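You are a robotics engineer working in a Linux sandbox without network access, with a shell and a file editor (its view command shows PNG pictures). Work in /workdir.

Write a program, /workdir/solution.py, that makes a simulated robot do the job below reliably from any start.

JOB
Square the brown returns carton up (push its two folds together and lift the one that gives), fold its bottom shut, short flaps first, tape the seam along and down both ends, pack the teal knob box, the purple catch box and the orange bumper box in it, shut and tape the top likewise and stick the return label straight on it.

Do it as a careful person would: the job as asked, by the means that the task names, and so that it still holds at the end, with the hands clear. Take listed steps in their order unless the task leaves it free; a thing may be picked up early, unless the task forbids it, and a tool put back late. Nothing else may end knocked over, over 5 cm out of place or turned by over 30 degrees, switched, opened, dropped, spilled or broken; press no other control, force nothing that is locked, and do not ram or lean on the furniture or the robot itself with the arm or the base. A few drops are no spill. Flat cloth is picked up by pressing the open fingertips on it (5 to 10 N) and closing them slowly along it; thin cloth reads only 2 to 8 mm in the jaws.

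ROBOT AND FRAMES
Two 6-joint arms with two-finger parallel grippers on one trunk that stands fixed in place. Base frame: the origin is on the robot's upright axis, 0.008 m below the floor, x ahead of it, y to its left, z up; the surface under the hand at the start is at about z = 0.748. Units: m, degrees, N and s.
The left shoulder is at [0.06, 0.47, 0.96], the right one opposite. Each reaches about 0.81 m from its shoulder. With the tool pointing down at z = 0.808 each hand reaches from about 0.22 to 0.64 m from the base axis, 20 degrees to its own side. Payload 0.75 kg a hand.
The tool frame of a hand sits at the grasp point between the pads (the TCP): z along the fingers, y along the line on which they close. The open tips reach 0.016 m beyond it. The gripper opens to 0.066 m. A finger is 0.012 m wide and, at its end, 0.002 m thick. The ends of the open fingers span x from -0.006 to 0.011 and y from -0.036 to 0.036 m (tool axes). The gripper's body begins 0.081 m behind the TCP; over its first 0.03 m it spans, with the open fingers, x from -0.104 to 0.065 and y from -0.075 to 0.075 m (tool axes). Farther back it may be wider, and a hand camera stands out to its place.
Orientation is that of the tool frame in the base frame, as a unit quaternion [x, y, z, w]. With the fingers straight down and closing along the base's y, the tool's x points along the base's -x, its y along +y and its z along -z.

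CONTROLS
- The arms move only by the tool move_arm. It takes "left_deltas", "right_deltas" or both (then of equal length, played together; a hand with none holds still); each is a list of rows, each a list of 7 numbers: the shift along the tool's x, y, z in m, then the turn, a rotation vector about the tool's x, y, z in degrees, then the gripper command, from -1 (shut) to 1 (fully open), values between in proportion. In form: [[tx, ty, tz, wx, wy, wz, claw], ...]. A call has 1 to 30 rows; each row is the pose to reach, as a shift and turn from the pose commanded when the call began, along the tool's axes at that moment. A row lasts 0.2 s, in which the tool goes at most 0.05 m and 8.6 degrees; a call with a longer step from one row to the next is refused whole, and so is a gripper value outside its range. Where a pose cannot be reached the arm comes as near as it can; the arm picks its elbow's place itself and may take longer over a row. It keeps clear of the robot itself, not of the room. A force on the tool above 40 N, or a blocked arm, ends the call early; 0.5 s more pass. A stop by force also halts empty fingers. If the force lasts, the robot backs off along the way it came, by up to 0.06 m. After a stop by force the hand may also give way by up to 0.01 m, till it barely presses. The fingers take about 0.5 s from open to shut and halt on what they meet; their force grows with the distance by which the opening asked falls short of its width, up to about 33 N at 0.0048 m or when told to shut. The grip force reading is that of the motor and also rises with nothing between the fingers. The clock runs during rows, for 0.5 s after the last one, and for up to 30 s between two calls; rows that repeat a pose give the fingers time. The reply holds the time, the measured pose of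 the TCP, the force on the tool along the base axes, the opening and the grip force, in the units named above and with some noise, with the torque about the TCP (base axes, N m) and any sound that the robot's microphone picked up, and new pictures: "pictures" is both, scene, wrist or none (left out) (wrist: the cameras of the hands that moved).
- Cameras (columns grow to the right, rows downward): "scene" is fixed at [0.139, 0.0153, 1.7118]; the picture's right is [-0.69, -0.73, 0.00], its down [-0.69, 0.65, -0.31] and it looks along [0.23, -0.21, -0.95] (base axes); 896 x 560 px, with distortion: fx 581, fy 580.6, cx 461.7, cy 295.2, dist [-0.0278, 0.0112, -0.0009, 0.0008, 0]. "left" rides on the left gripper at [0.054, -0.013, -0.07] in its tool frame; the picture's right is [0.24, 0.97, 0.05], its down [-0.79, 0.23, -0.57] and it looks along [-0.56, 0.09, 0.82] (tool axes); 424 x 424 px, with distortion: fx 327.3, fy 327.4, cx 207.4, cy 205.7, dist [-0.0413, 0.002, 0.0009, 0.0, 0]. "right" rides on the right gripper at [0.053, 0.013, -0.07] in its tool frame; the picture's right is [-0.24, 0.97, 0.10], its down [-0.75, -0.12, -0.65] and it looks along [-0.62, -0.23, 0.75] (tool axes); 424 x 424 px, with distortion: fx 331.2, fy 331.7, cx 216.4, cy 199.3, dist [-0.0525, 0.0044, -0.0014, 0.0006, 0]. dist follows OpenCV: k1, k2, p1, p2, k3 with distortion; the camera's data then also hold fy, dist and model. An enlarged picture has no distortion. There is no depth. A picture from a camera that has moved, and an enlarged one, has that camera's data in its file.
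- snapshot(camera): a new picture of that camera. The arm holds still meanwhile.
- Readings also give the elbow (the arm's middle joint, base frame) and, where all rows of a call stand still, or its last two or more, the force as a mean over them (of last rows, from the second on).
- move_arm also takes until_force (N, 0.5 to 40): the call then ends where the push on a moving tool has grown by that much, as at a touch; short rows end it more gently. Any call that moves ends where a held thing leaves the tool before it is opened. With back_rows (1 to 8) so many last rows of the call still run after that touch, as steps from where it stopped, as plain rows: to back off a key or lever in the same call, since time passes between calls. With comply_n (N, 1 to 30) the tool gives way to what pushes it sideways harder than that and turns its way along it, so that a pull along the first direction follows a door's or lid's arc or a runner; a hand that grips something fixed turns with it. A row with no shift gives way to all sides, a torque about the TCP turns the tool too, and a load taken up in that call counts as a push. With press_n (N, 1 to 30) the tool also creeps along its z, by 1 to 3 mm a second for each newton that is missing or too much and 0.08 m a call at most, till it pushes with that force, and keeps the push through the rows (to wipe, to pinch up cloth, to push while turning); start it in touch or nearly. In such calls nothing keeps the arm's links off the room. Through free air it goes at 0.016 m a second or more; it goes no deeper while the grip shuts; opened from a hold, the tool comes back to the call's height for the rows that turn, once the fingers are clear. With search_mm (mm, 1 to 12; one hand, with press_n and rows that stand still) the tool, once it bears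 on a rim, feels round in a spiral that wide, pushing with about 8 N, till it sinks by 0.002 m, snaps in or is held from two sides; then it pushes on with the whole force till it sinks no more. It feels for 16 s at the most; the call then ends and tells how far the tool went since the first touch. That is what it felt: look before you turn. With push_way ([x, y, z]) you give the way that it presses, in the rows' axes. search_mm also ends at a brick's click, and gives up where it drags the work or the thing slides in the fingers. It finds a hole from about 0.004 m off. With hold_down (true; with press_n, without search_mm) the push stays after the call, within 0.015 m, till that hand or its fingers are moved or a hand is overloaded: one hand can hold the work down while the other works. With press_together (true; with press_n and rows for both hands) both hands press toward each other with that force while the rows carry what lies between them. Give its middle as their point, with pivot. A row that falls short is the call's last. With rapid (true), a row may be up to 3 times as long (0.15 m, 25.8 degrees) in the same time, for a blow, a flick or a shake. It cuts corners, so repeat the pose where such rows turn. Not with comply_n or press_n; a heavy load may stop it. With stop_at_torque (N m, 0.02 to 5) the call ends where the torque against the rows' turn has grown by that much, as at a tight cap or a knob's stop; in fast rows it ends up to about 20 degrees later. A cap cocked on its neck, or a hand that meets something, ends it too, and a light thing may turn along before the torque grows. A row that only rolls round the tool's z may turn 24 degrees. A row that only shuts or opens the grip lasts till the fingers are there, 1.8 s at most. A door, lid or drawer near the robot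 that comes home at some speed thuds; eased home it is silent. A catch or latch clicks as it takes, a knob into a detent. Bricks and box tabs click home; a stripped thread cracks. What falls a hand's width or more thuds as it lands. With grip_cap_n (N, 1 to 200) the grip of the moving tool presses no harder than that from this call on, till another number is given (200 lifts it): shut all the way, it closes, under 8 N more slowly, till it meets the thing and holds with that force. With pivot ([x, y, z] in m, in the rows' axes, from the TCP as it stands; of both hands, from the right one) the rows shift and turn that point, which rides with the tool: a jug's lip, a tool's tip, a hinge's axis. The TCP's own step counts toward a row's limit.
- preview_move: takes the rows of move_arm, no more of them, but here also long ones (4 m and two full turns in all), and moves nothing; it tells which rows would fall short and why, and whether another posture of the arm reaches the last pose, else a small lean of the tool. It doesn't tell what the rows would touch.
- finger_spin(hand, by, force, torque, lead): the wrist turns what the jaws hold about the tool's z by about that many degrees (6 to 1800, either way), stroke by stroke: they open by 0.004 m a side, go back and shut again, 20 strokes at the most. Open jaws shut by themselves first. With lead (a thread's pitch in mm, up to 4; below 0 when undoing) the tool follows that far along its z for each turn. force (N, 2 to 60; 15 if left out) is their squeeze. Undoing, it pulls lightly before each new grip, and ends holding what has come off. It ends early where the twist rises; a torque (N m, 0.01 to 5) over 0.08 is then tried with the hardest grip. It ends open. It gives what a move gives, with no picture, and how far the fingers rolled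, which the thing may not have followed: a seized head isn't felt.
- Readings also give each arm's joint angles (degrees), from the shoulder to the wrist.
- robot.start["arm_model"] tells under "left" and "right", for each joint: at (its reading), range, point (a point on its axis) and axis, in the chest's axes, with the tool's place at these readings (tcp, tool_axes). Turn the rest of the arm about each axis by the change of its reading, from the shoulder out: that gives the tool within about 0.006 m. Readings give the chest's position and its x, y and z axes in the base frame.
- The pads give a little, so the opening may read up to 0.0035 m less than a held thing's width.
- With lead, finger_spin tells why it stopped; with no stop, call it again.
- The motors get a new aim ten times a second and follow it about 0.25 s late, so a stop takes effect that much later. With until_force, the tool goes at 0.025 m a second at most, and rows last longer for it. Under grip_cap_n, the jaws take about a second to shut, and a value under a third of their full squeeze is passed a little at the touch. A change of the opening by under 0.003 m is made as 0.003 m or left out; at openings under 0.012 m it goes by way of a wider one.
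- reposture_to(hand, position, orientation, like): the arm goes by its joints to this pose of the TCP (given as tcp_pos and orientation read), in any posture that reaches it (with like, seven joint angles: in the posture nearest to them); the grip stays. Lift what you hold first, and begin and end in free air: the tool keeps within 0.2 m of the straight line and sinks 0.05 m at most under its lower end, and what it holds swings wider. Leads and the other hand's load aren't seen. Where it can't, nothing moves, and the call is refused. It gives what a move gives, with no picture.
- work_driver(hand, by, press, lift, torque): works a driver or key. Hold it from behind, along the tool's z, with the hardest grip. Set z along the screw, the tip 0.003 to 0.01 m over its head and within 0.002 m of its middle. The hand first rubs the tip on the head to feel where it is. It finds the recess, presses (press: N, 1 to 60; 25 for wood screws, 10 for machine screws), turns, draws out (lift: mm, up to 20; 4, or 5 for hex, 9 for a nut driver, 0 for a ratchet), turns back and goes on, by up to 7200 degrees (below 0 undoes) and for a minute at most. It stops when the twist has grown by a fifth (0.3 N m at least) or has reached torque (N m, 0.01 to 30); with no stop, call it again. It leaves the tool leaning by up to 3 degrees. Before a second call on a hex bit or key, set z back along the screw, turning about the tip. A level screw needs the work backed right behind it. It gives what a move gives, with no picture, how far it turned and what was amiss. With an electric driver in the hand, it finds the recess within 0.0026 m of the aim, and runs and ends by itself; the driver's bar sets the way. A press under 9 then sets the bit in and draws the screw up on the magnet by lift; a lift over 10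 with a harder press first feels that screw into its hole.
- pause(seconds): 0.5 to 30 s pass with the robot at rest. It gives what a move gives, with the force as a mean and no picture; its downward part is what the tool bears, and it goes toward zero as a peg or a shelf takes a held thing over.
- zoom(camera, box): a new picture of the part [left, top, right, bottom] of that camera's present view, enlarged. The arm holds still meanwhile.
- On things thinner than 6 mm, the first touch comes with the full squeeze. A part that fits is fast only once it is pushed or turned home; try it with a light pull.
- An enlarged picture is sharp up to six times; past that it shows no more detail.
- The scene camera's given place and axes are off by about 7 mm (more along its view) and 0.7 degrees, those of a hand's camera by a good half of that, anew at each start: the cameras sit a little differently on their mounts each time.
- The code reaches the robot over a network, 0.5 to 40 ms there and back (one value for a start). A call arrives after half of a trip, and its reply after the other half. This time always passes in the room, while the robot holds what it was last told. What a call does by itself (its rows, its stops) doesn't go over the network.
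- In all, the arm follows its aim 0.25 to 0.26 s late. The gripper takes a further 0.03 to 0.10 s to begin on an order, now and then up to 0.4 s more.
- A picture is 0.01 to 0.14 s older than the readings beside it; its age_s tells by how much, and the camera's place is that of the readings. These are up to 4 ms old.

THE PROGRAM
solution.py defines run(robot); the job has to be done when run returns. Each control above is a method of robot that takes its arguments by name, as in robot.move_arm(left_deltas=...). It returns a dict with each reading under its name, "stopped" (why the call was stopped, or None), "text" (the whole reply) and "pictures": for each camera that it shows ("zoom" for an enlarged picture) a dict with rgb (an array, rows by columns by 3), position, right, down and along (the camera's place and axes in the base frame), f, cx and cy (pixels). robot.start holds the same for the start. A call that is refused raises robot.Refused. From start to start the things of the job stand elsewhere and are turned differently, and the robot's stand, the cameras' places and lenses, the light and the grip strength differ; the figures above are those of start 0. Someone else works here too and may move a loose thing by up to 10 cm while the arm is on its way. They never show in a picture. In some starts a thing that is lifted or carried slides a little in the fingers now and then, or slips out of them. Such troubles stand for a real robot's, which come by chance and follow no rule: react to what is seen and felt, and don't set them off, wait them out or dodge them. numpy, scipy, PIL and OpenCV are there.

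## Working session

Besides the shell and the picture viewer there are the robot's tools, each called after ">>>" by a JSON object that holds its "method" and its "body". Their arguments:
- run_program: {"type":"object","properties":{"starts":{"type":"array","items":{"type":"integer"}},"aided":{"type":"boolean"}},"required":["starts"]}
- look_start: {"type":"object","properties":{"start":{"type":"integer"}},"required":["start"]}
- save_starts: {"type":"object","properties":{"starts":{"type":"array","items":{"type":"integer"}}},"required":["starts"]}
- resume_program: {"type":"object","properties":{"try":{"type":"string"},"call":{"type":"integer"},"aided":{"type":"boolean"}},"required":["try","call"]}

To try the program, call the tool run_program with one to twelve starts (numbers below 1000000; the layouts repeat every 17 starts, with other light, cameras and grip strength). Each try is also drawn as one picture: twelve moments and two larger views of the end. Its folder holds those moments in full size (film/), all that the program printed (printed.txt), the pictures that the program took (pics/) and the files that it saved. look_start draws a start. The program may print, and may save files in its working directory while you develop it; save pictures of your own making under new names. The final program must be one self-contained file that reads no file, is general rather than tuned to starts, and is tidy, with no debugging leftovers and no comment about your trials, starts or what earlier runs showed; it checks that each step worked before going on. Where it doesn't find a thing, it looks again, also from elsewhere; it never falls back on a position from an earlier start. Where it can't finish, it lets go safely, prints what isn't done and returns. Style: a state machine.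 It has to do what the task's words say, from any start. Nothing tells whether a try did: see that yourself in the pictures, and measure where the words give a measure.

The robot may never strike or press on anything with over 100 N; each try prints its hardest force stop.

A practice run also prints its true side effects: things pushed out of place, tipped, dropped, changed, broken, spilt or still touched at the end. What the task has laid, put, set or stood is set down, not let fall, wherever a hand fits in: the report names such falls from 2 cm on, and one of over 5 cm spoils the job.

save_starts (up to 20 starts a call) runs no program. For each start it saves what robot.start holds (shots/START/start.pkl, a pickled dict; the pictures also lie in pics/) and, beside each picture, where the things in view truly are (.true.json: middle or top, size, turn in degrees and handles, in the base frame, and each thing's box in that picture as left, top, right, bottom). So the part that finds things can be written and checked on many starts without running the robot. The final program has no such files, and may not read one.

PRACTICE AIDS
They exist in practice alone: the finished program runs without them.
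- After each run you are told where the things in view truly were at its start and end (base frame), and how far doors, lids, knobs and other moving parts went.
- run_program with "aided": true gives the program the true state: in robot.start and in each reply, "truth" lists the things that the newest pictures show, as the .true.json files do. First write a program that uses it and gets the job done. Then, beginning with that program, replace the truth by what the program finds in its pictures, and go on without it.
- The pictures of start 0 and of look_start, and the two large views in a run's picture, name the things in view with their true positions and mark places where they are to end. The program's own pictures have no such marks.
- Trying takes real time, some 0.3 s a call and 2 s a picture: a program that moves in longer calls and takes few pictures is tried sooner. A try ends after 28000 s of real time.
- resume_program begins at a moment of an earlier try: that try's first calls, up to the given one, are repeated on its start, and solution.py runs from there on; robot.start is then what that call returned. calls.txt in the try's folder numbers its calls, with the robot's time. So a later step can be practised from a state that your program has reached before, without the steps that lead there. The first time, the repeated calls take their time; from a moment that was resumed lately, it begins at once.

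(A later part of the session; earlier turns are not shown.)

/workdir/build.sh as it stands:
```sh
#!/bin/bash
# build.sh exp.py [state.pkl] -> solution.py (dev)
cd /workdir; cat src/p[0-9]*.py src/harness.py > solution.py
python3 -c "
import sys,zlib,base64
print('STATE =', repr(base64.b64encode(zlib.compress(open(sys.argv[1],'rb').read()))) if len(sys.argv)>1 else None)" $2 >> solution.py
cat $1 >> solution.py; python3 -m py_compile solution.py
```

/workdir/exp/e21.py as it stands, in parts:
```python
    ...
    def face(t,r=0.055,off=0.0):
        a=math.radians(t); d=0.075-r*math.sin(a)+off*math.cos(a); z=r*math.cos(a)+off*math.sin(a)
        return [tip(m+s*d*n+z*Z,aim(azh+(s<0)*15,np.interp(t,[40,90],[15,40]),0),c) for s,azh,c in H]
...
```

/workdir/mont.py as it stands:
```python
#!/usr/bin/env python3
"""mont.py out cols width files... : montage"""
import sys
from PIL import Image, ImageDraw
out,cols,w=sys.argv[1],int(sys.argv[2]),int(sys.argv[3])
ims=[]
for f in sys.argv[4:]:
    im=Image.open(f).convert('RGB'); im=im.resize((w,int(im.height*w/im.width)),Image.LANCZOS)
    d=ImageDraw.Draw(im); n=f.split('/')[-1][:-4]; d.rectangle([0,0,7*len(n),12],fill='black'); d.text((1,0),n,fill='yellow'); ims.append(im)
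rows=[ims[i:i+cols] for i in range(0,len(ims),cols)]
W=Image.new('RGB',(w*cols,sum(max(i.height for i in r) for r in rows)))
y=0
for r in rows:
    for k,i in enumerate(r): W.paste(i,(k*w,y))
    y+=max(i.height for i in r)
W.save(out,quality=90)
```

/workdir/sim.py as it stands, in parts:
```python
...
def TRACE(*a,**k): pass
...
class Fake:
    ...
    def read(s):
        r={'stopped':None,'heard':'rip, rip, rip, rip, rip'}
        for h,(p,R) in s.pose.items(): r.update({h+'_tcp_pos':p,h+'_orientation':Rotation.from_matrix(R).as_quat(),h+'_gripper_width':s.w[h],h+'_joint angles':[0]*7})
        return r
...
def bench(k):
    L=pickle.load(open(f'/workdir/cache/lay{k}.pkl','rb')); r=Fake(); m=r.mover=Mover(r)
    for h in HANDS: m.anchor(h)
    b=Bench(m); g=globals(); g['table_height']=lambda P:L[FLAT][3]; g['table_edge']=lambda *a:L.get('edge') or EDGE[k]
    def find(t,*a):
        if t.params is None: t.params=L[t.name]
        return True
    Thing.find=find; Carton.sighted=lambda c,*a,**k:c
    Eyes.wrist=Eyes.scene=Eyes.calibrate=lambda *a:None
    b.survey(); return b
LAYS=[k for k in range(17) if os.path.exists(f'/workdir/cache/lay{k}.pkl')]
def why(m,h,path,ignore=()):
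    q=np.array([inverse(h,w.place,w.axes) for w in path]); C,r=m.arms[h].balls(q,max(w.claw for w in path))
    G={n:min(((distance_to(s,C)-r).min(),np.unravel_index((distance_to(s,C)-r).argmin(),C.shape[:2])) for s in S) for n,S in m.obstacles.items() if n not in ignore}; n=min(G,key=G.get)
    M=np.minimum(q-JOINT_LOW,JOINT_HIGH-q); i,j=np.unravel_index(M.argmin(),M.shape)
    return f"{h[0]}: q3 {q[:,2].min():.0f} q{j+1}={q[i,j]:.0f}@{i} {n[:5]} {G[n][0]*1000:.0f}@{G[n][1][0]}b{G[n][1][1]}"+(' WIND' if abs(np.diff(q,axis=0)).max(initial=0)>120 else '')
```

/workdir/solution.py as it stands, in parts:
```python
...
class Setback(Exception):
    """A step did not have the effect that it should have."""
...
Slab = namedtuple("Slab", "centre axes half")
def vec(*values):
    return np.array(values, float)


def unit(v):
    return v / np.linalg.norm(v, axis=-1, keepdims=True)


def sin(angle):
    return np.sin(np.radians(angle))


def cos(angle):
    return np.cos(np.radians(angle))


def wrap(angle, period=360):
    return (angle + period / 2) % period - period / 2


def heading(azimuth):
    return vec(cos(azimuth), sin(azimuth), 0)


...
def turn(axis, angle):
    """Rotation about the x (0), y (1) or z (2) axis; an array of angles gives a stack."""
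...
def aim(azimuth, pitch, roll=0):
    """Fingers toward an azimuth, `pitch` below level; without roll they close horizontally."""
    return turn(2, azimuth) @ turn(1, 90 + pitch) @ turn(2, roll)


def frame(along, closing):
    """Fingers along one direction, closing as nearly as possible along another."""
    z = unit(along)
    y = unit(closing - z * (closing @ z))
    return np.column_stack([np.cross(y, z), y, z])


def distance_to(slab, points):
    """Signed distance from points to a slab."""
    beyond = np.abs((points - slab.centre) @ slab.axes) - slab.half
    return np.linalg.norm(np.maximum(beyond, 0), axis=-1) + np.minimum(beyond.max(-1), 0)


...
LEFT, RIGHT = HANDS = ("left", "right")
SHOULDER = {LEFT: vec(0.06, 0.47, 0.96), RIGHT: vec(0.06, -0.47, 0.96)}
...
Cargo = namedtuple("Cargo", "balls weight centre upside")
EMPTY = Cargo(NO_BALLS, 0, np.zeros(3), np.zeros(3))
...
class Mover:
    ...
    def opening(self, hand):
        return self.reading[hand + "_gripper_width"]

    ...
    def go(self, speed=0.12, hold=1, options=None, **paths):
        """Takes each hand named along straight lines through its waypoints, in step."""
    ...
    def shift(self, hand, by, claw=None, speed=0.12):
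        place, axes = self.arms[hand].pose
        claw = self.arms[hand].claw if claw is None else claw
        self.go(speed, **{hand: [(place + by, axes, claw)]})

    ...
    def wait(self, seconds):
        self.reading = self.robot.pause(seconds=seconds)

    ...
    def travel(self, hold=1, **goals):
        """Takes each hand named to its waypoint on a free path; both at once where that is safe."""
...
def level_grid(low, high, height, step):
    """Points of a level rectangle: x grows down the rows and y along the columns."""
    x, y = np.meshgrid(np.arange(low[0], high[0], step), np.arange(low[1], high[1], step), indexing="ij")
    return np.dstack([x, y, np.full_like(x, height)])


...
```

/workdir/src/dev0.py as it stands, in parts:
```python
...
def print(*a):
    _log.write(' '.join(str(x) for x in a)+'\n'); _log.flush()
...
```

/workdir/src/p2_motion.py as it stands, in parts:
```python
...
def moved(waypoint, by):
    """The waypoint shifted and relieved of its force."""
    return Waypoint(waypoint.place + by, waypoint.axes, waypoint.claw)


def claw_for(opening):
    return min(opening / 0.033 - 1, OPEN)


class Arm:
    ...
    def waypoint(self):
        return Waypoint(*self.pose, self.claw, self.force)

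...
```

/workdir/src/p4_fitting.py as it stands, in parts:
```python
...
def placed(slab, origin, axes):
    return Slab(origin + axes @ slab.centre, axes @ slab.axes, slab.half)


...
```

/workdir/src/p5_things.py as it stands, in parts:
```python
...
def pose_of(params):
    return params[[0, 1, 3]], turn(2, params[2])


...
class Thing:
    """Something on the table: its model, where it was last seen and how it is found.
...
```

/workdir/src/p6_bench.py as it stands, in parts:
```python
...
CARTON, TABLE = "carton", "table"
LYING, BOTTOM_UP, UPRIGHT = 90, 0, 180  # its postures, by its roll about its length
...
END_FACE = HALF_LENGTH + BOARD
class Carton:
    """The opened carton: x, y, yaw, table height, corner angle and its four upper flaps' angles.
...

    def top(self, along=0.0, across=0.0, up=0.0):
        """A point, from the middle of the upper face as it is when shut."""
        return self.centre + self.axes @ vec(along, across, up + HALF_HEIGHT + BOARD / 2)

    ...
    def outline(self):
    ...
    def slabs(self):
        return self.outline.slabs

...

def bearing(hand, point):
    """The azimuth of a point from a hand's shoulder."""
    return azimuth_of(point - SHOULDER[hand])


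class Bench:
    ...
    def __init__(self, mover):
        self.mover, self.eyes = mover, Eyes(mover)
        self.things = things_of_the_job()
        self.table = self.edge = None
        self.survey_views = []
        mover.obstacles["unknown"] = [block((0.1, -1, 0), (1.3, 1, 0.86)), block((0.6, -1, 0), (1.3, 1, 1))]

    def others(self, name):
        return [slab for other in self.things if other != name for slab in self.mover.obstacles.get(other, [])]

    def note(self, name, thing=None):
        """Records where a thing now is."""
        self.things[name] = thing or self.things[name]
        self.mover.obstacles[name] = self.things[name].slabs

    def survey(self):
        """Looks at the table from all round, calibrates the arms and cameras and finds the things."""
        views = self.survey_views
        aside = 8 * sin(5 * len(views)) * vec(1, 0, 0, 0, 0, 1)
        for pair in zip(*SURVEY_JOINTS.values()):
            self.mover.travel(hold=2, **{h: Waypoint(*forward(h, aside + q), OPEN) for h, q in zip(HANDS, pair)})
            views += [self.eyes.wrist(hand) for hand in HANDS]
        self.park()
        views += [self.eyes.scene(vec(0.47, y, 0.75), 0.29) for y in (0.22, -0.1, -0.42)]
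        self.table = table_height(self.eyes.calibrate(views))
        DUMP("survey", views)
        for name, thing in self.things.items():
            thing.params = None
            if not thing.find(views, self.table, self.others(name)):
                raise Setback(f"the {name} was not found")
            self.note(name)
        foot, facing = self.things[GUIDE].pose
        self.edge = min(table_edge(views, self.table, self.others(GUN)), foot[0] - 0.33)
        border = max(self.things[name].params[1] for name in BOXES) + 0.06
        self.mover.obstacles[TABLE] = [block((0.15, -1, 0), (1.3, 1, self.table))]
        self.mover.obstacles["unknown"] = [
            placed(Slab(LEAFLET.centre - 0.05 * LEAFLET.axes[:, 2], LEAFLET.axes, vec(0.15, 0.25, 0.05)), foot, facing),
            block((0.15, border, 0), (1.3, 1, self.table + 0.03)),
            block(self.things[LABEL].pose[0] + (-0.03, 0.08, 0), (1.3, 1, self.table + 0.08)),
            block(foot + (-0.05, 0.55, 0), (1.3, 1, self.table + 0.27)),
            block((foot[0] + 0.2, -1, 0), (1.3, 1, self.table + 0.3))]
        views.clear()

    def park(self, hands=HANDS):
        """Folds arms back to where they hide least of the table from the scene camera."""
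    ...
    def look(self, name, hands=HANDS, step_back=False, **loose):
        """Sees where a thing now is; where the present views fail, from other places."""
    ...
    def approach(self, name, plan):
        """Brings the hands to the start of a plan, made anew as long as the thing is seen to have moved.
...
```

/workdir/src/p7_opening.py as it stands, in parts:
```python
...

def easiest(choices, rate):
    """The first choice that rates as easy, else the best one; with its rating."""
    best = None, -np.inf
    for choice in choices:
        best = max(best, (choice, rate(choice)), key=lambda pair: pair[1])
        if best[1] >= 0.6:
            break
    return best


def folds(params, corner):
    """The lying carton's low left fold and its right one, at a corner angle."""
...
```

```bash
cd /workdir; export OMP_NUM_THREADS=1 OPENBLAS_NUM_THREADS=1
python3 - <<'E'
s=open('src/p6_bench.py').read()
s=s.replace('''    def note(self''','''    def room(self, slabs, names):
        """The least gap between some slabs and the things named."""
        points = np.vstack([self.things[name].outline.points for name in names])
        return min(distance_to(slab, points).min() for slab in slabs)

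    def note(self''')
s=s.replace("        self.table = self.edge = None\n","        self.table = self.edge = self.own_area = None\n")
s=s.replace('''        border = max(''','''        corners = np.vstack([thing.outline.points[:, :2] for thing in self.things.values()])
        self.own_area = cv2.convexHull(corners.astype(np.float32))
        border = max(''')
s=s.replace('''def bearing(''','''def easiest(choices, rate):
    """The first choice that rates as easy, else the best one; with its rating."""
    best = None, -np.inf
    for choice in choices:
        best = max(best, (choice, rate(choice)), key=lambda pair: pair[1])
        if best[1] >= 0.6:
            break
    return best


def bearing(''')
open('src/p6_bench.py','w').write(s)
E
rm src/p7_opening.py
cat > src/p7_carton.py <<'E'
# ---------------------------------------------------------------- opening the carton

SHEET = Slab(HALF_WIDTH * X, np.eye(3), vec(HALF_WIDTH + HALF_LENGTH, HALF_HEIGHT + FLAP, 0.015))
LEFT_OF_SHEET = Slab(-HALF_LENGTH * X, np.eye(3), vec(0.055, HALF_HEIGHT + FLAP, 0.045))


def folds(params, corner):
    """The lying carton's low left fold and its right one, at a corner angle."""
    origin, axes = pose_of(params)
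    low = origin + axes @ vec(-HALF_LENGTH, 0, BOARD)
    return low, low + 2 * axes @ vec(HALF_LENGTH + HALF_WIDTH * cos(corner), 0, HALF_WIDTH * sin(corner))


def slid(params, by):
    return np.r_[params[:2] + by[:2], params[2:]]


def squeeze_path(hand, params, offset, swing, pitch):
    """Down beside a fold, then against it and along with it as the carton opens."""
    along, across = heading(params[2]), heading(params[2] + 90)
    path = []
    for corner, force in ((2, 0), (2, 12), (8, 13), (18, 11), (30, 8), (45, 5.5), (60, 4), (72, 3.5), (84, 3)):
        low, high = folds(params, corner)
        push = force * unit(high - low)
        if hand == LEFT:
            place = low + offset * across - (0.002 + BOARD * sin(corner)) * along - 0.002 * Z
            path.append(Waypoint(place, aim(params[2] + swing, pitch, -90), SHUT, push * (1, 1, 0) - Z))
        else:
            axes = aim(params[2] + 180 + swing, pitch + corner / 10)
            path.append(Waypoint(high + offset * across + 0.001 * Z + 0.003 * axes[:, 0], axes, -0.4, -push))
    beside = moved(path[0], 0.006 * along * (-1 if hand == LEFT else 1))
    return [moved(beside, 0.1 * Z), moved(beside, 0.03 * Z), beside] + path


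def best_squeeze(mover, params, ignore=()):
    """Paths for both hands with the flat carton at a place, and how easy they are."""
    styles = {LEFT: itertools.product((0, -0.025, 0.025), (0, 15), (62, 54, 46)),
              RIGHT: itertools.product((0, -0.025, 0.025), (0,), (66,))}
    paths, eases = {}, {}
    for hand in HANDS:
        paths[hand], eases[hand] = easiest(
            (squeeze_path(hand, params, *style) for style in styles[hand]),
            lambda path: mover.ease(hand, path[2::3], (FLAT, CARTON, TABLE, *ignore)))
    return paths, min(eases.values())


def place_to_open(bench):
    """The flat carton's parameters at the nearest place where both hands get at its folds."""
    params = bench.things[FLAT].params

    def room(by, slab):
        return bench.room([placed(slab, *pose_of(slid(params, by)))], (GUN, LABEL, GUIDE))

    def rate(by):
        if by.any() and (params[0] + by[0] < bench.edge + 0.09
                         or min(room(share * by, SHEET) for share in (0.5, 1)) < min(room(NOUGHT, SHEET), 0.006)):
            return -9
        return min(best_squeeze(bench.mover, slid(params, by), BOXES)[1],
                   1 + room(by, LEFT_OF_SHEET) / 0.01 - 2) + 0.3 * (not by.any())

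    shifts = [length * heading(way) for length in (0.015, 0.03, 0.05, 0.07, 0.1, 0.13) for way in range(270, -90, -20)]
    return slid(params, easiest([NOUGHT] + shifts, rate)[0])


def drag_flat(bench, goal):
    def plan():
        origin, axes = bench.things[FLAT].pose
        by = pose_of(goal)[0] - origin
        place = origin + axes @ vec(HALF_WIDTH, 0, FOLD_HEIGHT + BOARD)
        down = Waypoint(place, aim(bearing(RIGHT, place), 75), OPEN, -8 * Z)
        return {RIGHT: [moved(down, 0.1 * Z), moved(down, 0.005 * Z), down, down._replace(force=3 * unit(by) - 8 * Z),
                        Waypoint(place + by, down.axes, OPEN, 3 * unit(by) - 8 * Z),
                        moved(down, by), moved(down, by + 0.06 * Z)]}

    bench.mover.go(0.06, **bench.approach(FLAT, plan))


def pop_open(bench):
    """Pushes the two folds together and lifts the right one; leaves the tube lying."""
    mover = bench.mover
    paths = bench.approach(FLAT, lambda: best_squeeze(mover, bench.things[FLAT].params)[0])
    mover.go(0.08, **{hand: path[1:3] for hand, path in paths.items()})
    for i in range(3, 12):
        mover.go(0.04, **{hand: path[i:i + 1] for hand, path in paths.items()})
        TRACE(mover, bench, i in (3, 4, 6, 11))
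    params = bench.things[FLAT].params
    along = heading(params[2])
    start = paths[RIGHT][-1]

    def held(corner, push, down):
        return Waypoint(start.place + folds(params, corner)[1] - folds(params, 84)[1], start.axes, start.claw,
                        -push * along - down * Z)

    mover.go(right=[held(84, 3, 9)])
    mover.go(left=[moved(paths[LEFT][-1], by) for by in (0.01 * Z - 0.004 * along, 0.07 * Z - 0.03 * along, 0.15 * Z - 0.14 * along)])
    TRACE(mover, bench, True)
    for step in ((95, 3, 9), (105, 2.5, 7), (115, 2, 5), (125, 2, 4), (136, 2, 4)):
        mover.go(0.05, right=[held(*step)])
        TRACE(mover, bench, step[0] in (115, 136))
    mover.wait(20)
    mover.go(0.05, right=[held(120, 1.5, 2), held(105, 1, 1), held(90, 0, 0), held(78, 0, 0)])
    mover.shift(right=0.05 * Z + 0.02 * along)
    bench.note(CARTON, Carton(LYING, np.r_[params[:4], 88, 0, 0, 0, 0]))
    del mover.obstacles[FLAT]
    bench.look(CARTON, step_back=True, corners=range(20, 110, 5))


# ---------------------------------------------------------------- carrying and turning it

def clamp_path(hand, carton, goal, azimuth, pitch, roll=0, spin=0):
    """The way of a hand that bears on the middle of an end wall while the carton is moved.

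    The open left hand rolls the carton by `spin`; the shut right one is the point it turns on.
    """
    high = vec(*goal.centre[:2], goal.params[3] + 0.2)
    stations = [(carton.centre, carton.yaw, roll)]
    if carton.posture != goal.posture:
        stations += [(vec(*carton.centre[:2], high[2]), carton.yaw, roll)]
        stations += [(high, carton.yaw, roll + spin * share) for share in np.linspace(0, 1, 10)]
    else:
        high = goal.centre
    stations += [(high, yaw, roll + spin) for yaw in np.linspace(carton.yaw, goal.yaw, 5)]
    path = []
    for centre, yaw, rolled in stations + [(goal.centre, goal.yaw, roll + spin)]:
        facing = yaw + 180 * (hand == RIGHT)
        axes = aim(facing + np.clip(wrap(azimuth - facing), -38, 38), pitch)
        if hand == LEFT:
            closing = aim(facing, 0, rolled)[:, 1]
            axes = frame(axes[:, 2] - closing * (closing @ axes[:, 2]), closing)
        path.append(Waypoint(centre - (END_FACE + 0.002) * heading(facing) - 0.002 * axes[:, 0], axes,
                             OPEN if hand == LEFT else SHUT, 4.5 * heading(facing)))
    first, last = (moved(waypoint, -0.02 * unit(waypoint.force)) for waypoint in (path[0], path[-1]))
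    return [moved(first, 0.1 * Z - 0.02 * unit(path[0].force)), first, moved(path[0], NOUGHT), *path,
            moved(path[-1], NOUGHT), last, moved(last, 0.07 * Z - 0.01 * unit(path[-1].force))]


def best_clamp(mover, carton, goal, ignore=()):
    spin = goal.posture - carton.posture
    rolls = {-90: ((0, -90), (20, -90)), 0: ((0, 0), (-45, 0)), 180: ((180, -180), (-180, 180))}[spin]
    styles = {LEFT: [(azimuth, pitch, *roll) for roll in rolls for azimuth in (carton.yaw, -100, -20)
                     for pitch in (30, 42, 20, 52)],
              RIGHT: itertools.product((90,), (30, 42))}
    paths, eases = {}, {}
    for hand in HANDS:
        paths[hand], eases[hand] = easiest((clamp_path(hand, carton, goal, *style) for style in styles[hand]),
                                           lambda path: mover.ease(hand, path, (FLAT, CARTON, *ignore)))
    return paths, min(eases.values())


def carry(bench, goal):
    """Takes the carton between both hands and sets it down as `goal` stands."""
    paths = bench.approach(CARTON, lambda: best_clamp(bench.mover, bench.things[CARTON], goal)[0])
    for speed, part in ((0.08, slice(1, 2)), (0.04, slice(2, 4)), (0.08, slice(4, -4)),
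                        (0.05, slice(-4, -3)), (0.06, slice(-3, None))):
        bench.mover.go(speed, **{hand: path[part] for hand, path in paths.items()})
        TRACE(bench.mover, bench, part.start in (2, 4))
    bench.note(CARTON, goal)
    return bench.look(CARTON, step_back=True)


# ---------------------------------------------------------------- folding its flaps

def fold_path(carton, side, sense, lean):
    """The shut fingertips press on a flap's edge, draw it inward and end on its face."""
    hinge, axes = carton.hinge(side)
    out = axes[:, 0]
    hand = frame(lean * out - Z, sense * axes[:, 1])
    start = carton.flaps[side]
    path = []
    for angle in [start, *np.linspace(start, 95, 10)]:
        radius = np.interp(angle, (30, 60), (FLAP, FLAP - 0.014))
        place = hinge + radius * (cos(angle) * Z - sin(angle) * out) + sin(angle) * BOARD / 2 * Z
        place = place + np.interp(angle, (20, 50), (0, 0.005)) * out - 0.003 * hand[:, 0]
        force = -np.interp(angle, (15, 50), (7, 3.5)) * Z - np.interp(angle - start, (0, 10, 40), (0, 1.5, 0.5)) * out
        path.append(Waypoint(place, hand, SHUT, force * bool(path)))
    return [moved(path[0], 0.03 * Z), *path, moved(path[-1], 0.03 * Z + 0.015 * out), moved(path[-1], 0.1 * Z + 0.04 * out)]


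def crease_path(carton, side):
    """The open fingers go down astride an end wall and pinch its flap against it."""
    hinge, axes = carton.hinge(side)
    out = axes[:, 0]
    hand = frame(0.27 * out + 0.2 * carton.across - Z, -carton.along)
    middle = hinge - 0.014 * out + 0.025 * carton.across
    down = [Waypoint(middle + height * Z + outward * out, hand, claw) for height, outward, claw in
            ((0.1, 0, OPEN), (0.04, 0, OPEN), (-0.02, 0, OPEN), (-0.03, 0, 0.4), (-0.038, 0.003, 0.1))]
    return down + [down[-1]._replace(claw=-0.35)] * 12 + down[-2::-1]


def best_fold(mover, carton, side):
    styles = itertools.product((0, 0.2, -0.2, 0.35, -0.35), (1, -1))
    return easiest((fold_path(carton, side, sense, lean) for lean, sense in styles),
                   lambda path: mover.ease(RIGHT, path[::2], (FLAT, CARTON)))


def fold_flap(bench, side):
    path = bench.approach(CARTON, lambda: {RIGHT: best_fold(bench.mover, bench.things[CARTON], side)[0]})[RIGHT]
    for part in (path[:3], path[3:6], path[6:12], path[12:]):
        bench.mover.go(0.05, 2, right=part)
        TRACE(bench.mover, bench, True, bench.things[CARTON].top())
    bench.note(CARTON, bench.things[CARTON].with_flaps([side], 50))


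def crease_flap(bench, side):
    bench.mover.go(0.05, **bench.approach(CARTON, lambda: {RIGHT: crease_path(bench.things[CARTON], side)}))
    bench.note(CARTON, bench.things[CARTON].with_flaps([side], 92))


E
cat > src/p8_boxes.py <<'E'
# ---------------------------------------------------------------- moving and packing the boxes

# A hold on a box: the hand's azimuth from the box's length, its pitch and its roll.
TABLE_HOLDS = [(end, pitch, 0) for pitch in (90, 70) for end in (0, 180)]
PACKING_HOLDS = [(0, 65, 0), (180, 65, 0)]
SLOT_OFFSET = 0.031


def box_waypoint(box, hold, params=None):
    """The open hand astride a box, a little beyond its middle if it leans."""
    body, = box.model(box.params if params is None else params).slabs
    end, pitch, _ = hold
    local = (body.half[0] - 0.032) * (pitch < 70) * heading(end) + (body.half[2] - 0.015) * Z
    return Waypoint(body.centre + body.axes @ local, body.axes @ aim(*hold), OPEN)


def hold_ease(mover, hand, box, hold, params=None):
    astride = box_waypoint(box, hold, params)
    return min(mover.ease(hand, [astride], (box.name, TABLE, FLAT, "unknown")) + 0.3,
               mover.ease(hand, [moved(astride, 0.02 * Z), moved(astride, 0.08 * Z)], (box.name,)))


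def holding(mover, hand, width):
    return abs(mover.opening(hand) - width) < 0.006


def pick_box(bench, hand, box, choose_hold):
    """Grips a box and lifts it just clear of the others; returns the hold that it was given."""
    mover = bench.mover
    bench.approach(box.name, lambda: {hand: [moved(box_waypoint(box, choose_hold()), 0.06 * Z)]})
    hold = choose_hold()
    astride, (body,) = box_waypoint(box, hold), box.slabs
    mover.go(0.05, 2, **{hand: [moved(astride, 0.03 * Z), astride]})
    mover.grip(hand, SHUT, 6, grip_cap_n=14)
    if not holding(mover, hand, 2 * body.half[1]):
        raise Setback(f"the {box.name} is not in the fingers")
    centres = body.centre + np.outer((-0.6, 0, 0.6), body.half[0] * body.axes[:, 0])
    local = (centres - astride.place) @ astride.axes
    mover.arms[hand].cargo = Cargo(box.name, 1, np.c_[local, [0.03] * 3], local[1])
    del mover.obstacles[box.name]
    mover.shift(0.08, **{hand: 0.048 * Z})
    return hold


def set_box_down(bench, hand, box, hold, params, clear):
    """Lowers the held box from a height to where `params` have it, and rises again."""
    mover = bench.mover
    width = 2 * box.slabs[0].half[1]
    down = box_waypoint(box, hold, params)._replace(claw=SHUT)
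    if not holding(mover, hand, width):
        raise Setback(f"the {box.name} has slipped out")
    mover.go(0.06, 2, **{hand: [moved(down, clear * Z), down]})
    TRACE(mover, bench, True, down.place)
    mover.grip(hand, claw_for(width + 0.01), 3, grip_cap_n=200)
    mover.arms[hand].cargo, box.params = EMPTY, params
    bench.note(box.name)
    mover.shift(0.08, **{hand: clear * Z})


def shift_box(bench, box, suits):
    """The left hand moves a box to the nearest free spot that `suits` rates as good."""
    mover = bench.mover
    neighbours = bench.others(box.name)

    def best_hold(params):
        return easiest(TABLE_HOLDS, lambda hold: min(hold_ease(mover, LEFT, box, hold, p) for p in (params, None)))

    def rate(params):
        points = box.model(params).points
        inside = min(cv2.pointPolygonTest(bench.own_area, (float(x), float(y)), True) for x, y, _ in points[-4:])
        ease = min(1 + inside / 0.03, (points[:, 0].min() - bench.edge) / 0.01,
                   min(distance_to(slab, points).min() for slab in neighbours) / 0.012)
        return min(ease, suits(params), best_hold(params)[1]) if ease > 0.2 and suits(params) > 0 else -9

    spots = level_grid((-0.21, -0.3), (0.22, 0.22), 0, 0.015).reshape(-1, 3)
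    moves = sorted(((*spot[:2], by, 0, 0) for spot in spots for by in range(-90, 90, 30)),
                   key=lambda move: math.hypot(move[0], move[1], move[2] / 2000))
    goal, ease = easiest((box.params + move for move in moves), rate)
    LOG("shift", box.name, goal - box.params, ease)
    if ease < 0:
        raise Setback(f"there is no free spot for the {box.name}")
    hold = pick_box(bench, LEFT, box, lambda: best_hold(goal)[0])
    mover.travel(left=moved(box_waypoint(box, hold, goal), 0.048 * Z)._replace(claw=SHUT))
    set_box_down(bench, LEFT, box, hold, goal, 0.048)


def clear_boxes(bench, slabs):
    """Moves every box that reaches into the slabs out of them."""
    for name in BOXES:
        box = bench.things[name]

        def suits(params):
            return 0.3 + min(distance_to(slab, box.model(params).points).min() for slab in slabs) / 0.02

        if name in bench.mover.obstacles and suits(box.params) < 0.3:
            shift_box(bench, box, suits)


def slot_for(bench, box, hold):
    """Where a box goes: the first two across the carton's floor, the third on top of them."""
    carton = bench.things[CARTON]
    along = {TEAL: -SLOT_OFFSET, PURPLE: SLOT_OFFSET, ORANGE: 0}[box.name]
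    floor = bench.table + 2 * BOARD + 0.003 + (box.name == ORANGE) * 2 * bench.things[TEAL].slabs[0].half[2]
    middle = carton.top(along, HALF_WIDTH - 0.009 - box.slabs[0].half[0])
    return vec(*middle[:2], carton.yaw + 90 - hold[0], floor, box.params[4])


def pack_box(bench, box):
    mover = bench.mover

    def best_hold(params=None):
        return easiest(PACKING_HOLDS, lambda hold: hold_ease(mover, RIGHT, box, hold, params))

    if best_hold()[1] < 0.3:
        shift_box(bench, box, lambda params: best_hold(params)[1])
    bench.park([LEFT])
    hold = pick_box(bench, RIGHT, box, lambda: best_hold()[0])
    clear = bench.things[CARTON].top(up=FLAP + 0.025)[2] - slot_for(bench, box, hold)[3]
    bench.approach(CARTON, lambda: {RIGHT: [
        moved(box_waypoint(box, hold, slot_for(bench, box, hold)), clear * Z)._replace(claw=SHUT)]})
    set_box_down(bench, RIGHT, box, hold, slot_for(bench, box, hold), clear)


E
cat > src/p9_tape.py <<'E'
# ---------------------------------------------------------------- taping

GUN_WEIGHT, GUN_GRIP_PITCH = 4.4, 55
GUN_GRIP = vec(-0.066, -0.017, -0.014)  # where the fingertips take the handle
GUN_BALLS = np.array([(x, -0.017, 0, 0.02) for x in (-0.135, -0.1, -0.065, -0.03)]
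                     + [(*(GUN_ROLL + 0.028 * heading(way)), 0.032) for way in range(0, 360, 72)]
                     + [(0.11, -0.033, 0, 0.022)] + [(*(GUN_ROLLER + z * Z), 0.015) for z in (-0.016, 0.016)])
WALL = END_FACE + ROLLER_RADIUS
TAPE_DOWN = 0.055


class Grip:
    """How the gun sits in the right hand, in which it swings until its handle meets the camera.

    params: its slide along and across the handle, its sideways play and the fingers' pitch to it.
    """

    def __init__(self, params=vec(0, 0, 0, 26)):
        self.params = params
        self.axes = aim(0, params[3]).T @ turn(2, params[2])
        self.origin = -self.axes @ (GUN_GRIP + vec(params[0], 0, params[1]))

    @property
    def cargo(self):
        return Cargo(GUN, GUN_WEIGHT, np.c_[self.origin + GUN_BALLS[:, :3] @ self.axes.T, GUN_BALLS[:, 3]],
                     self.origin, self.origin + self.axes @ GUN_ROLLER, self.axes[:, 2])

    def roller_at(self, carton, along, up, lean, push=0, press=0, across=0):
        """The hand's waypoint with the roller's axis at a place on the carton and the gun leaning back."""
        nose = sin(lean) * carton.along - cos(lean) * Z
        axes = np.column_stack([nose, np.cross(nose, carton.across), -carton.across]) @ self.axes.T
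        return Waypoint(carton.top(along, across, up) - axes @ self.cargo.nose, axes, SHUT,
                        push * carton.along - press * Z)


# The roller's stations (along, up, lean, push along, press down): up the far end and onto the
# seam, on along it, and in a second, overlapping strip to the near end and down it.
UP_FAR_END = [(WALL + 0.03, 0.03, 4), (WALL + 0.02, -TAPE_DOWN, 0), (WALL, -TAPE_DOWN, 0), (WALL, -TAPE_DOWN, 0, -4.5),
              (WALL, -TAPE_DOWN, 0, -4.5), (WALL, -0.004, 3, -4.5), (WALL + 0.002, 0, 4)]
ONTO_SEAM = [(WALL - 0.003, 0.02, 7), (0.104, 0.018, 8), (0.1, ROLLER_RADIUS, 8, 0, 9), (0.03, ROLLER_RADIUS, 8, 0, 9)]
ALONG_SEAM = [(0.03, ROLLER_RADIUS, 8, 0, 9), (-0.04, ROLLER_RADIUS, -3, 0, 9), (-0.04, 0.05, -3)]
TO_NEAR_END = [(-0.04, 0.06, 38), (-0.04, ROLLER_RADIUS, 40), (-0.04, ROLLER_RADIUS, 40, 0, 6),
               (-0.105, ROLLER_RADIUS, 56, 0, 6), (-0.112, 0.018, 58)]
DOWN_NEAR_END = [(-WALL - 0.012, 0.012, 58), (-WALL - 0.008, -0.01, 58), (-WALL, -0.01, 58, 5.5), (-WALL, -0.01, 58, 5.5),
                 (-WALL, -TAPE_DOWN - 0.005, 58, 5.5), (-WALL - 0.02, -TAPE_DOWN, 58), (-WALL - 0.02, 0.05, 55)]


def flap_hold_path(carton, pitch):
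    """The open left fingertips come down on both long flaps and press them shut."""
    axes = aim(carton.yaw - 12, pitch)
    return [Waypoint(carton.top(-0.07, 0, up), axes, claw, -press * Z) for up, claw, press in
            ((0.1, OPEN, 0), (0.045, OPEN, 0), (0.025, 0.6, 5), (0.004, 0.5, 13))]


def side_hold_path(carton, pitch):
    """The left fingertips press on the carton's top beside the seam."""
    down = Waypoint(carton.top(-0.01, 0.058, 0.006), aim(carton.yaw - 50, pitch), -0.3, -11 * Z)
    return [moved(down, 0.06 * Z + 0.02 * carton.across), moved(down, 0.01 * Z), down]


def best_left_hold(mover, carton, make, pitches):
    return easiest((make(carton, pitch) for pitch in pitches), lambda path: mover.ease(LEFT, path, (FLAT, CARTON)))


def work_spot(bench):
    """Parameters of the square carton at the place where all its handling is easiest."""
    mover, grip = bench.mover, Grip()

    def rate(params):
        cartons = Carton(BOTTOM_UP, params), Carton(UPRIGHT, params)
        body = Slab(cartons[0].centre, cartons[0].axes, vec(END_FACE, HALF_WIDTH + BOARD, 0.2))
        eases = [bench.room([body], (GUN, LABEL, GUIDE)) / 0.035, (params[0] - bench.edge - 0.09) / 0.04,
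                 max(bench.room([body], BOXES) / 0.03, 0.5)]
        for carton in cartons:
            mover.arms[RIGHT].cargo = grip.cargo
            eases += [mover.ease(RIGHT, [grip.roller_at(carton, *station) for station in stations], (FLAT, CARTON, *BOXES))
                      for stations in (UP_FAR_END + ONTO_SEAM + ALONG_SEAM, TO_NEAR_END + DOWN_NEAR_END)]
            mover.arms[RIGHT].cargo = EMPTY
            eases += [best_left_hold(mover, carton, flap_hold_path, (45, 38))[1],
                      best_left_hold(mover, carton, side_hold_path, (30, 22))[1]]
        if min(eases) > 0:
            eases.append(best_clamp(mover, *cartons, BOXES)[1])
        LOG("spot", params[:3], np.round(eases, 1).tolist())
        return min(eases) + 0.1 * np.mean(np.minimum(eases, 1))

    spots = [(SHOULDER[RIGHT] + reach * heading(way), way - 83)
             for reach in (0.41, 0.43, 0.45, 0.47) for way in range(32, 54, 3)]
    return max((vec(*spot[:2], yaw, bench.table, 90, 0, 0, 0, 0) for spot, yaw in spots), key=rate)


E
python3 - <<'E'
s=open('/workdir/src/p6_bench.py').read()
s=s.replace('''    def top(self''','''    def with_flaps(self, sides, angle):
        return Carton(self.posture, np.r_[self.params[:5], np.where(np.isin(SIDES, sides), angle, self.flaps)])

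    def top(self''')
open('/workdir/src/p6_bench.py','w').write(s)
s=open('/workdir/sim.py').read()
s=s.replace("    Thing.find=find;","    g['holding']=lambda *a:True; Thing.find=find;")
open('/workdir/sim.py','w').write(s)
E
cat > /tmp/t4.py <<'E'
exec(open('sim.py').read())
S={}
def LOG(*a):
    if a[0]=='spot': S[tuple(a[1])]=a[2]
    else: print('    ',*a)
for k in LAYS[int(sys.argv[1])::2]:
    b=bench(k); t=time.time(); p=b.things[FLAT].params; g=place_to_open(b); w=work_spot(b); P,r=best_squeeze(b.mover,g,BOXES)
    print(k,(g-p)[:2],round(r,2),w[:3],S[tuple(w[:3])],round(time.time()-t))
    try: clear_boxes(b,[placed(s,*pose_of(g)) for s in (SHEET,LEFT_OF_SHEET)]+[placed(Slab(NOUGHT,np.eye(3),vec(0.135,0.1,0.1)),*pose_of(w))])
    except Setback as e: print('   FAIL',e)
    P,r=best_squeeze(b.mover,g); C,r2=best_clamp(b.mover,Carton(LYING,np.r_[g[:4],90,0,0,0,0]),Carton(BOTTOM_UP,w)); D,r3=best_clamp(b.mover,Carton(BOTTOM_UP,w),Carton(UPRIGHT,w))
    print('   ',[why(b.mover,h,Q[h],(FLAT,TABLE)) for Q in (P,C,D) for h in HANDS if b.mover.ease(h,Q[h],(FLAT,TABLE))<0.5],round(time.time()-t))
E
(python3 /tmp/t4.py 0 > /tmp/a.txt 2>&1 &  python3 /tmp/t4.py 1 > /tmp/b.txt 2>&1; wait); cat /tmp/a.txt /tmp/b.txt
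```

```text
0 [0. 0.] 1 [  0.34  -0.17 -36.  ] [2.7, 1.2, 1.2, -0.1, -0.8, 1.0, 1.0, 0.1, 0.4, 1.0, 1.0] 1
    ['l: q3 80 q5=13@1 shoul 34@22b3', 'l: q3 37 q3=37@12 shoul -13@22b6'] 1
2 [ 0.   -0.03] 0.8 [  0.355  -0.185 -39.   ] [2.5, 1.1, 5.2, -0.1, -0.7, 0.8, 1.0, 0.1, 0.6, 0.9, 1.0] 1
     shift purple catch box [ -0.   0. -30.   0.   0.] 1
    ['l: q3 53 q5=19@2 retur 31@1b15', 'l: q3 32 q3=32@12 shoul -9@22b15', 'r: q3 87 q2=38@22 tape  7@22b15'] 1
4 [0.032 0.038] 0.89 [  0.34  -0.17 -36.  ] [0.9, 1.3, 5.9, -0.1, -0.6, 1.0, 1.0, 0.1, 0.1, 1.0, 1.0] 1
     shift teal knob box [-0.     0.015  0.     0.     0.   ] 0.7647005533779632
     shift purple catch box [  0.015   0.06  -60.      0.      0.   ] 0.5139697934232165
    ['l: q3 117 q5=13@2 teal  1@2b3', 'l: q3 94 q4=-179@23 shoul -3@22b11', 'l: q3 38 q3=38@12 shoul -16@22b6'] 6
6 [-0.026  0.015] 0.62 [  0.369  -0.201 -42.   ] [1.6, 2.4, 2.3, -0.0, -0.4, 0.6, 0.9, 0.1, 0.9, 0.7, 0.8] 1
    ['l: q3 47 q5=17@6 shoul -10@22b15'] 1
9 [-0.034  0.094] 0.84 [  0.355  -0.185 -39.   ] [1.7, 1.9, 2.4, -0.1, -0.7, 0.7, 1.0, 0.1, 0.7, 0.9, 1.0] 1
     shift teal knob box [ 0.195 -0.015 60.     0.     0.   ] 0.33940074546889343
    ['l: q3 126 q5=17@0 shoul 3@2b15', 'l: q3 94 q4=-170@23 shoul 8@22b14', 'l: q3 31 q3=31@12 shoul -7@22b15'] 5
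12 [0. 0.] 0.68 [  0.369  -0.201 -42.   ] [4.0, 0.6, 0.9, -0.1, -0.6, 0.7, 0.9, 0.1, 0.9, 0.8, 0.8] 1
     shift teal knob box [-0.    0.03 30.    0.    0.  ] 0.9003078520376204
     shift purple catch box [-0.    0.06  0.    0.    0.  ] 0.6326601328158943
    ['l: q3 47 q5=17@6 shoul -10@22b15'] 1
1 [-0.026 -0.015] 0.76 [  0.369  -0.201 -42.   ] [4.2, -0.0, 3.2, -0.0, -0.4, 0.6, 0.9, 0.1, 0.9, 0.7, 0.8] 1
     shift orange bumper box [-0.    0.03  0.    0.    0.  ] -3.377272945696034
   FAIL there is no free spot for the orange bumper box
    ['l: q3 47 q5=17@6 shoul -10@22b15'] 4
3 [0.017 0.047] 0.72 [  0.369  -0.201 -42.   ] [1.4, 2.2, 4.5, -0.1, -0.5, 0.7, 0.9, 0.1, 0.9, 0.8, 0.8] 1
     shift teal knob box [ 0.015  0.015 30.     0.     0.   ] 0.6205376209419
     shift purple catch box [  0.045   0.06  -90.      0.      0.   ] 0.24528978457470443
    ['l: q3 107 q5=17@2 teal  5@2b3', 'l: q3 68 q5=21@2 shoul 19@22b15', 'l: q3 47 q5=17@6 shoul -10@22b15', 'r: q3 87 q2=39@22 tape  5@22b15'] 5
5 [-0.061  0.035] 0.67 [  0.369  -0.201 -42.   ] [3.7, 0.7, 0.5, -0.1, -0.5, 0.6, 0.9, 0.1, 0.9, 0.7, 0.8] 1
     shift teal knob box [0.015 0.03  0.    0.    0.   ] 0.4624762869300034
    ['l: q3 51 q2=62@3 teal  6@3b11', 'l: q3 47 q5=17@6 shoul -10@22b15'] 4
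7 [0.024 0.066] 0.75 [  0.383  -0.218 -45.   ] [2.3, -0.4, 3.4, -0.1, -0.5, 0.6, -0.6, 0.1, 0.9, 0.6, -0.2] 1
     shift teal knob box [ 0.135  0.135 60.     0.     0.   ] 0.6802687900280228
     shift purple catch box [ 0.06   0.015 60.     0.     0.   ] 0.13919647990885242
    ['l: q3 62 q5=22@2 shoul 35@22b15', 'l: q3 54 q5=22@6 shoul -15@1b17', 'r: q3 87 q2=39@22 tape  7@20b15'] 9
10 [-0.069  0.012] 0.62 [  0.383  -0.218 -45.   ] [4.9, -0.9, 3.1, -0.1, -0.7, 0.5, -0.7, 0.1, 0.8, 0.6, -0.2] 1
     shift teal knob box [0.105 0.12  0.    0.    0.   ] 0.49201482658591367
    ['l: q3 44 q3=44@9 purpl 12@1b15', 'l: q3 54 q5=21@6 shoul -8@1b17'] 4
15 [-0.03  -0.005] 0.78 [  0.369  -0.201 -42.   ] [1.6, 1.4, 0.5, -0.0, -0.3, 0.5, 1.0, 0.1, 0.7, 0.7, 0.8] 1
     shift teal knob box [-0.  0.  0.  0.  0.] -9
   FAIL there is no free spot for the teal knob box
    ['l: q3 57 q2=60@3 teal  -0@2b2', 'l: q3 48 q5=16@6 shoul -10@22b15'] 3
```

```bash
cd /workdir; ls; ls src exp | head -100; wc -l src/*.py; cat build.sh; cat last.sh
```

```text
build.sh
cache
dry.py
exp
last.sh
mk.sh
mont.py
off.py
pics
runs
shots
sim.py
solution.py
src
start0
v
exp:
ba.py
c1.py
e1.py
e10.py
e11.py
e12.py
e13.py
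e14.py
e15.py
e16.py
e17.py
e18.py
e19.py
e2.py
e20.py
e21.py
e22.py
e23.py
e24.py
e25.py
e26.py
e27.py
e28.py
e3.py
e4.py
e5.py
e6.py
e7.py
e8.py
e9.py
fric.py
t_find.py

src:
dev0.py
harness.py
log.txt
p1_geometry.py
p2_motion.py
p3_cameras.py
p4_fitting.py
p5_things.py
p6_bench.py
p7_carton.py
p8_boxes.py
p9_tape.py
  156 src/dev0.py
   66 src/harness.py
  191 src/p1_geometry.py
  261 src/p2_motion.py
  210 src/p3_cameras.py
  151 src/p4_fitting.py
  191 src/p5_things.py
  236 src/p6_bench.py
  208 src/p7_carton.py
  123 src/p8_boxes.py
   90 src/p9_tape.py
 1883 total
#!/bin/bash
# build.sh exp.py [state.pkl] -> solution.py (dev)
cd /workdir; cat src/p[0-9]*.py src/harness.py > solution.py
python3 -c "
import sys,zlib,base64
print('STATE =', repr(base64.b64encode(zlib.compress(open(sys.argv[1],'rb').read()))) if len(sys.argv)>1 else None)" $2 >> solution.py
cat $1 >> solution.py; python3 -m py_compile solution.py
#!/bin/bash
# last.sh [cols width glob]
R=$(ls -d runs/* | tail -1); echo $R; cat $R/log.txt | cut -c1-230
if [ -n "$1" ]; then c=$1; w=$2; shift; shift; F=""; for g in "$@"; do F="$F $(ls $R/pics/$g)"; done; ./mont.py v/a.jpg $c $w $F; fi
```

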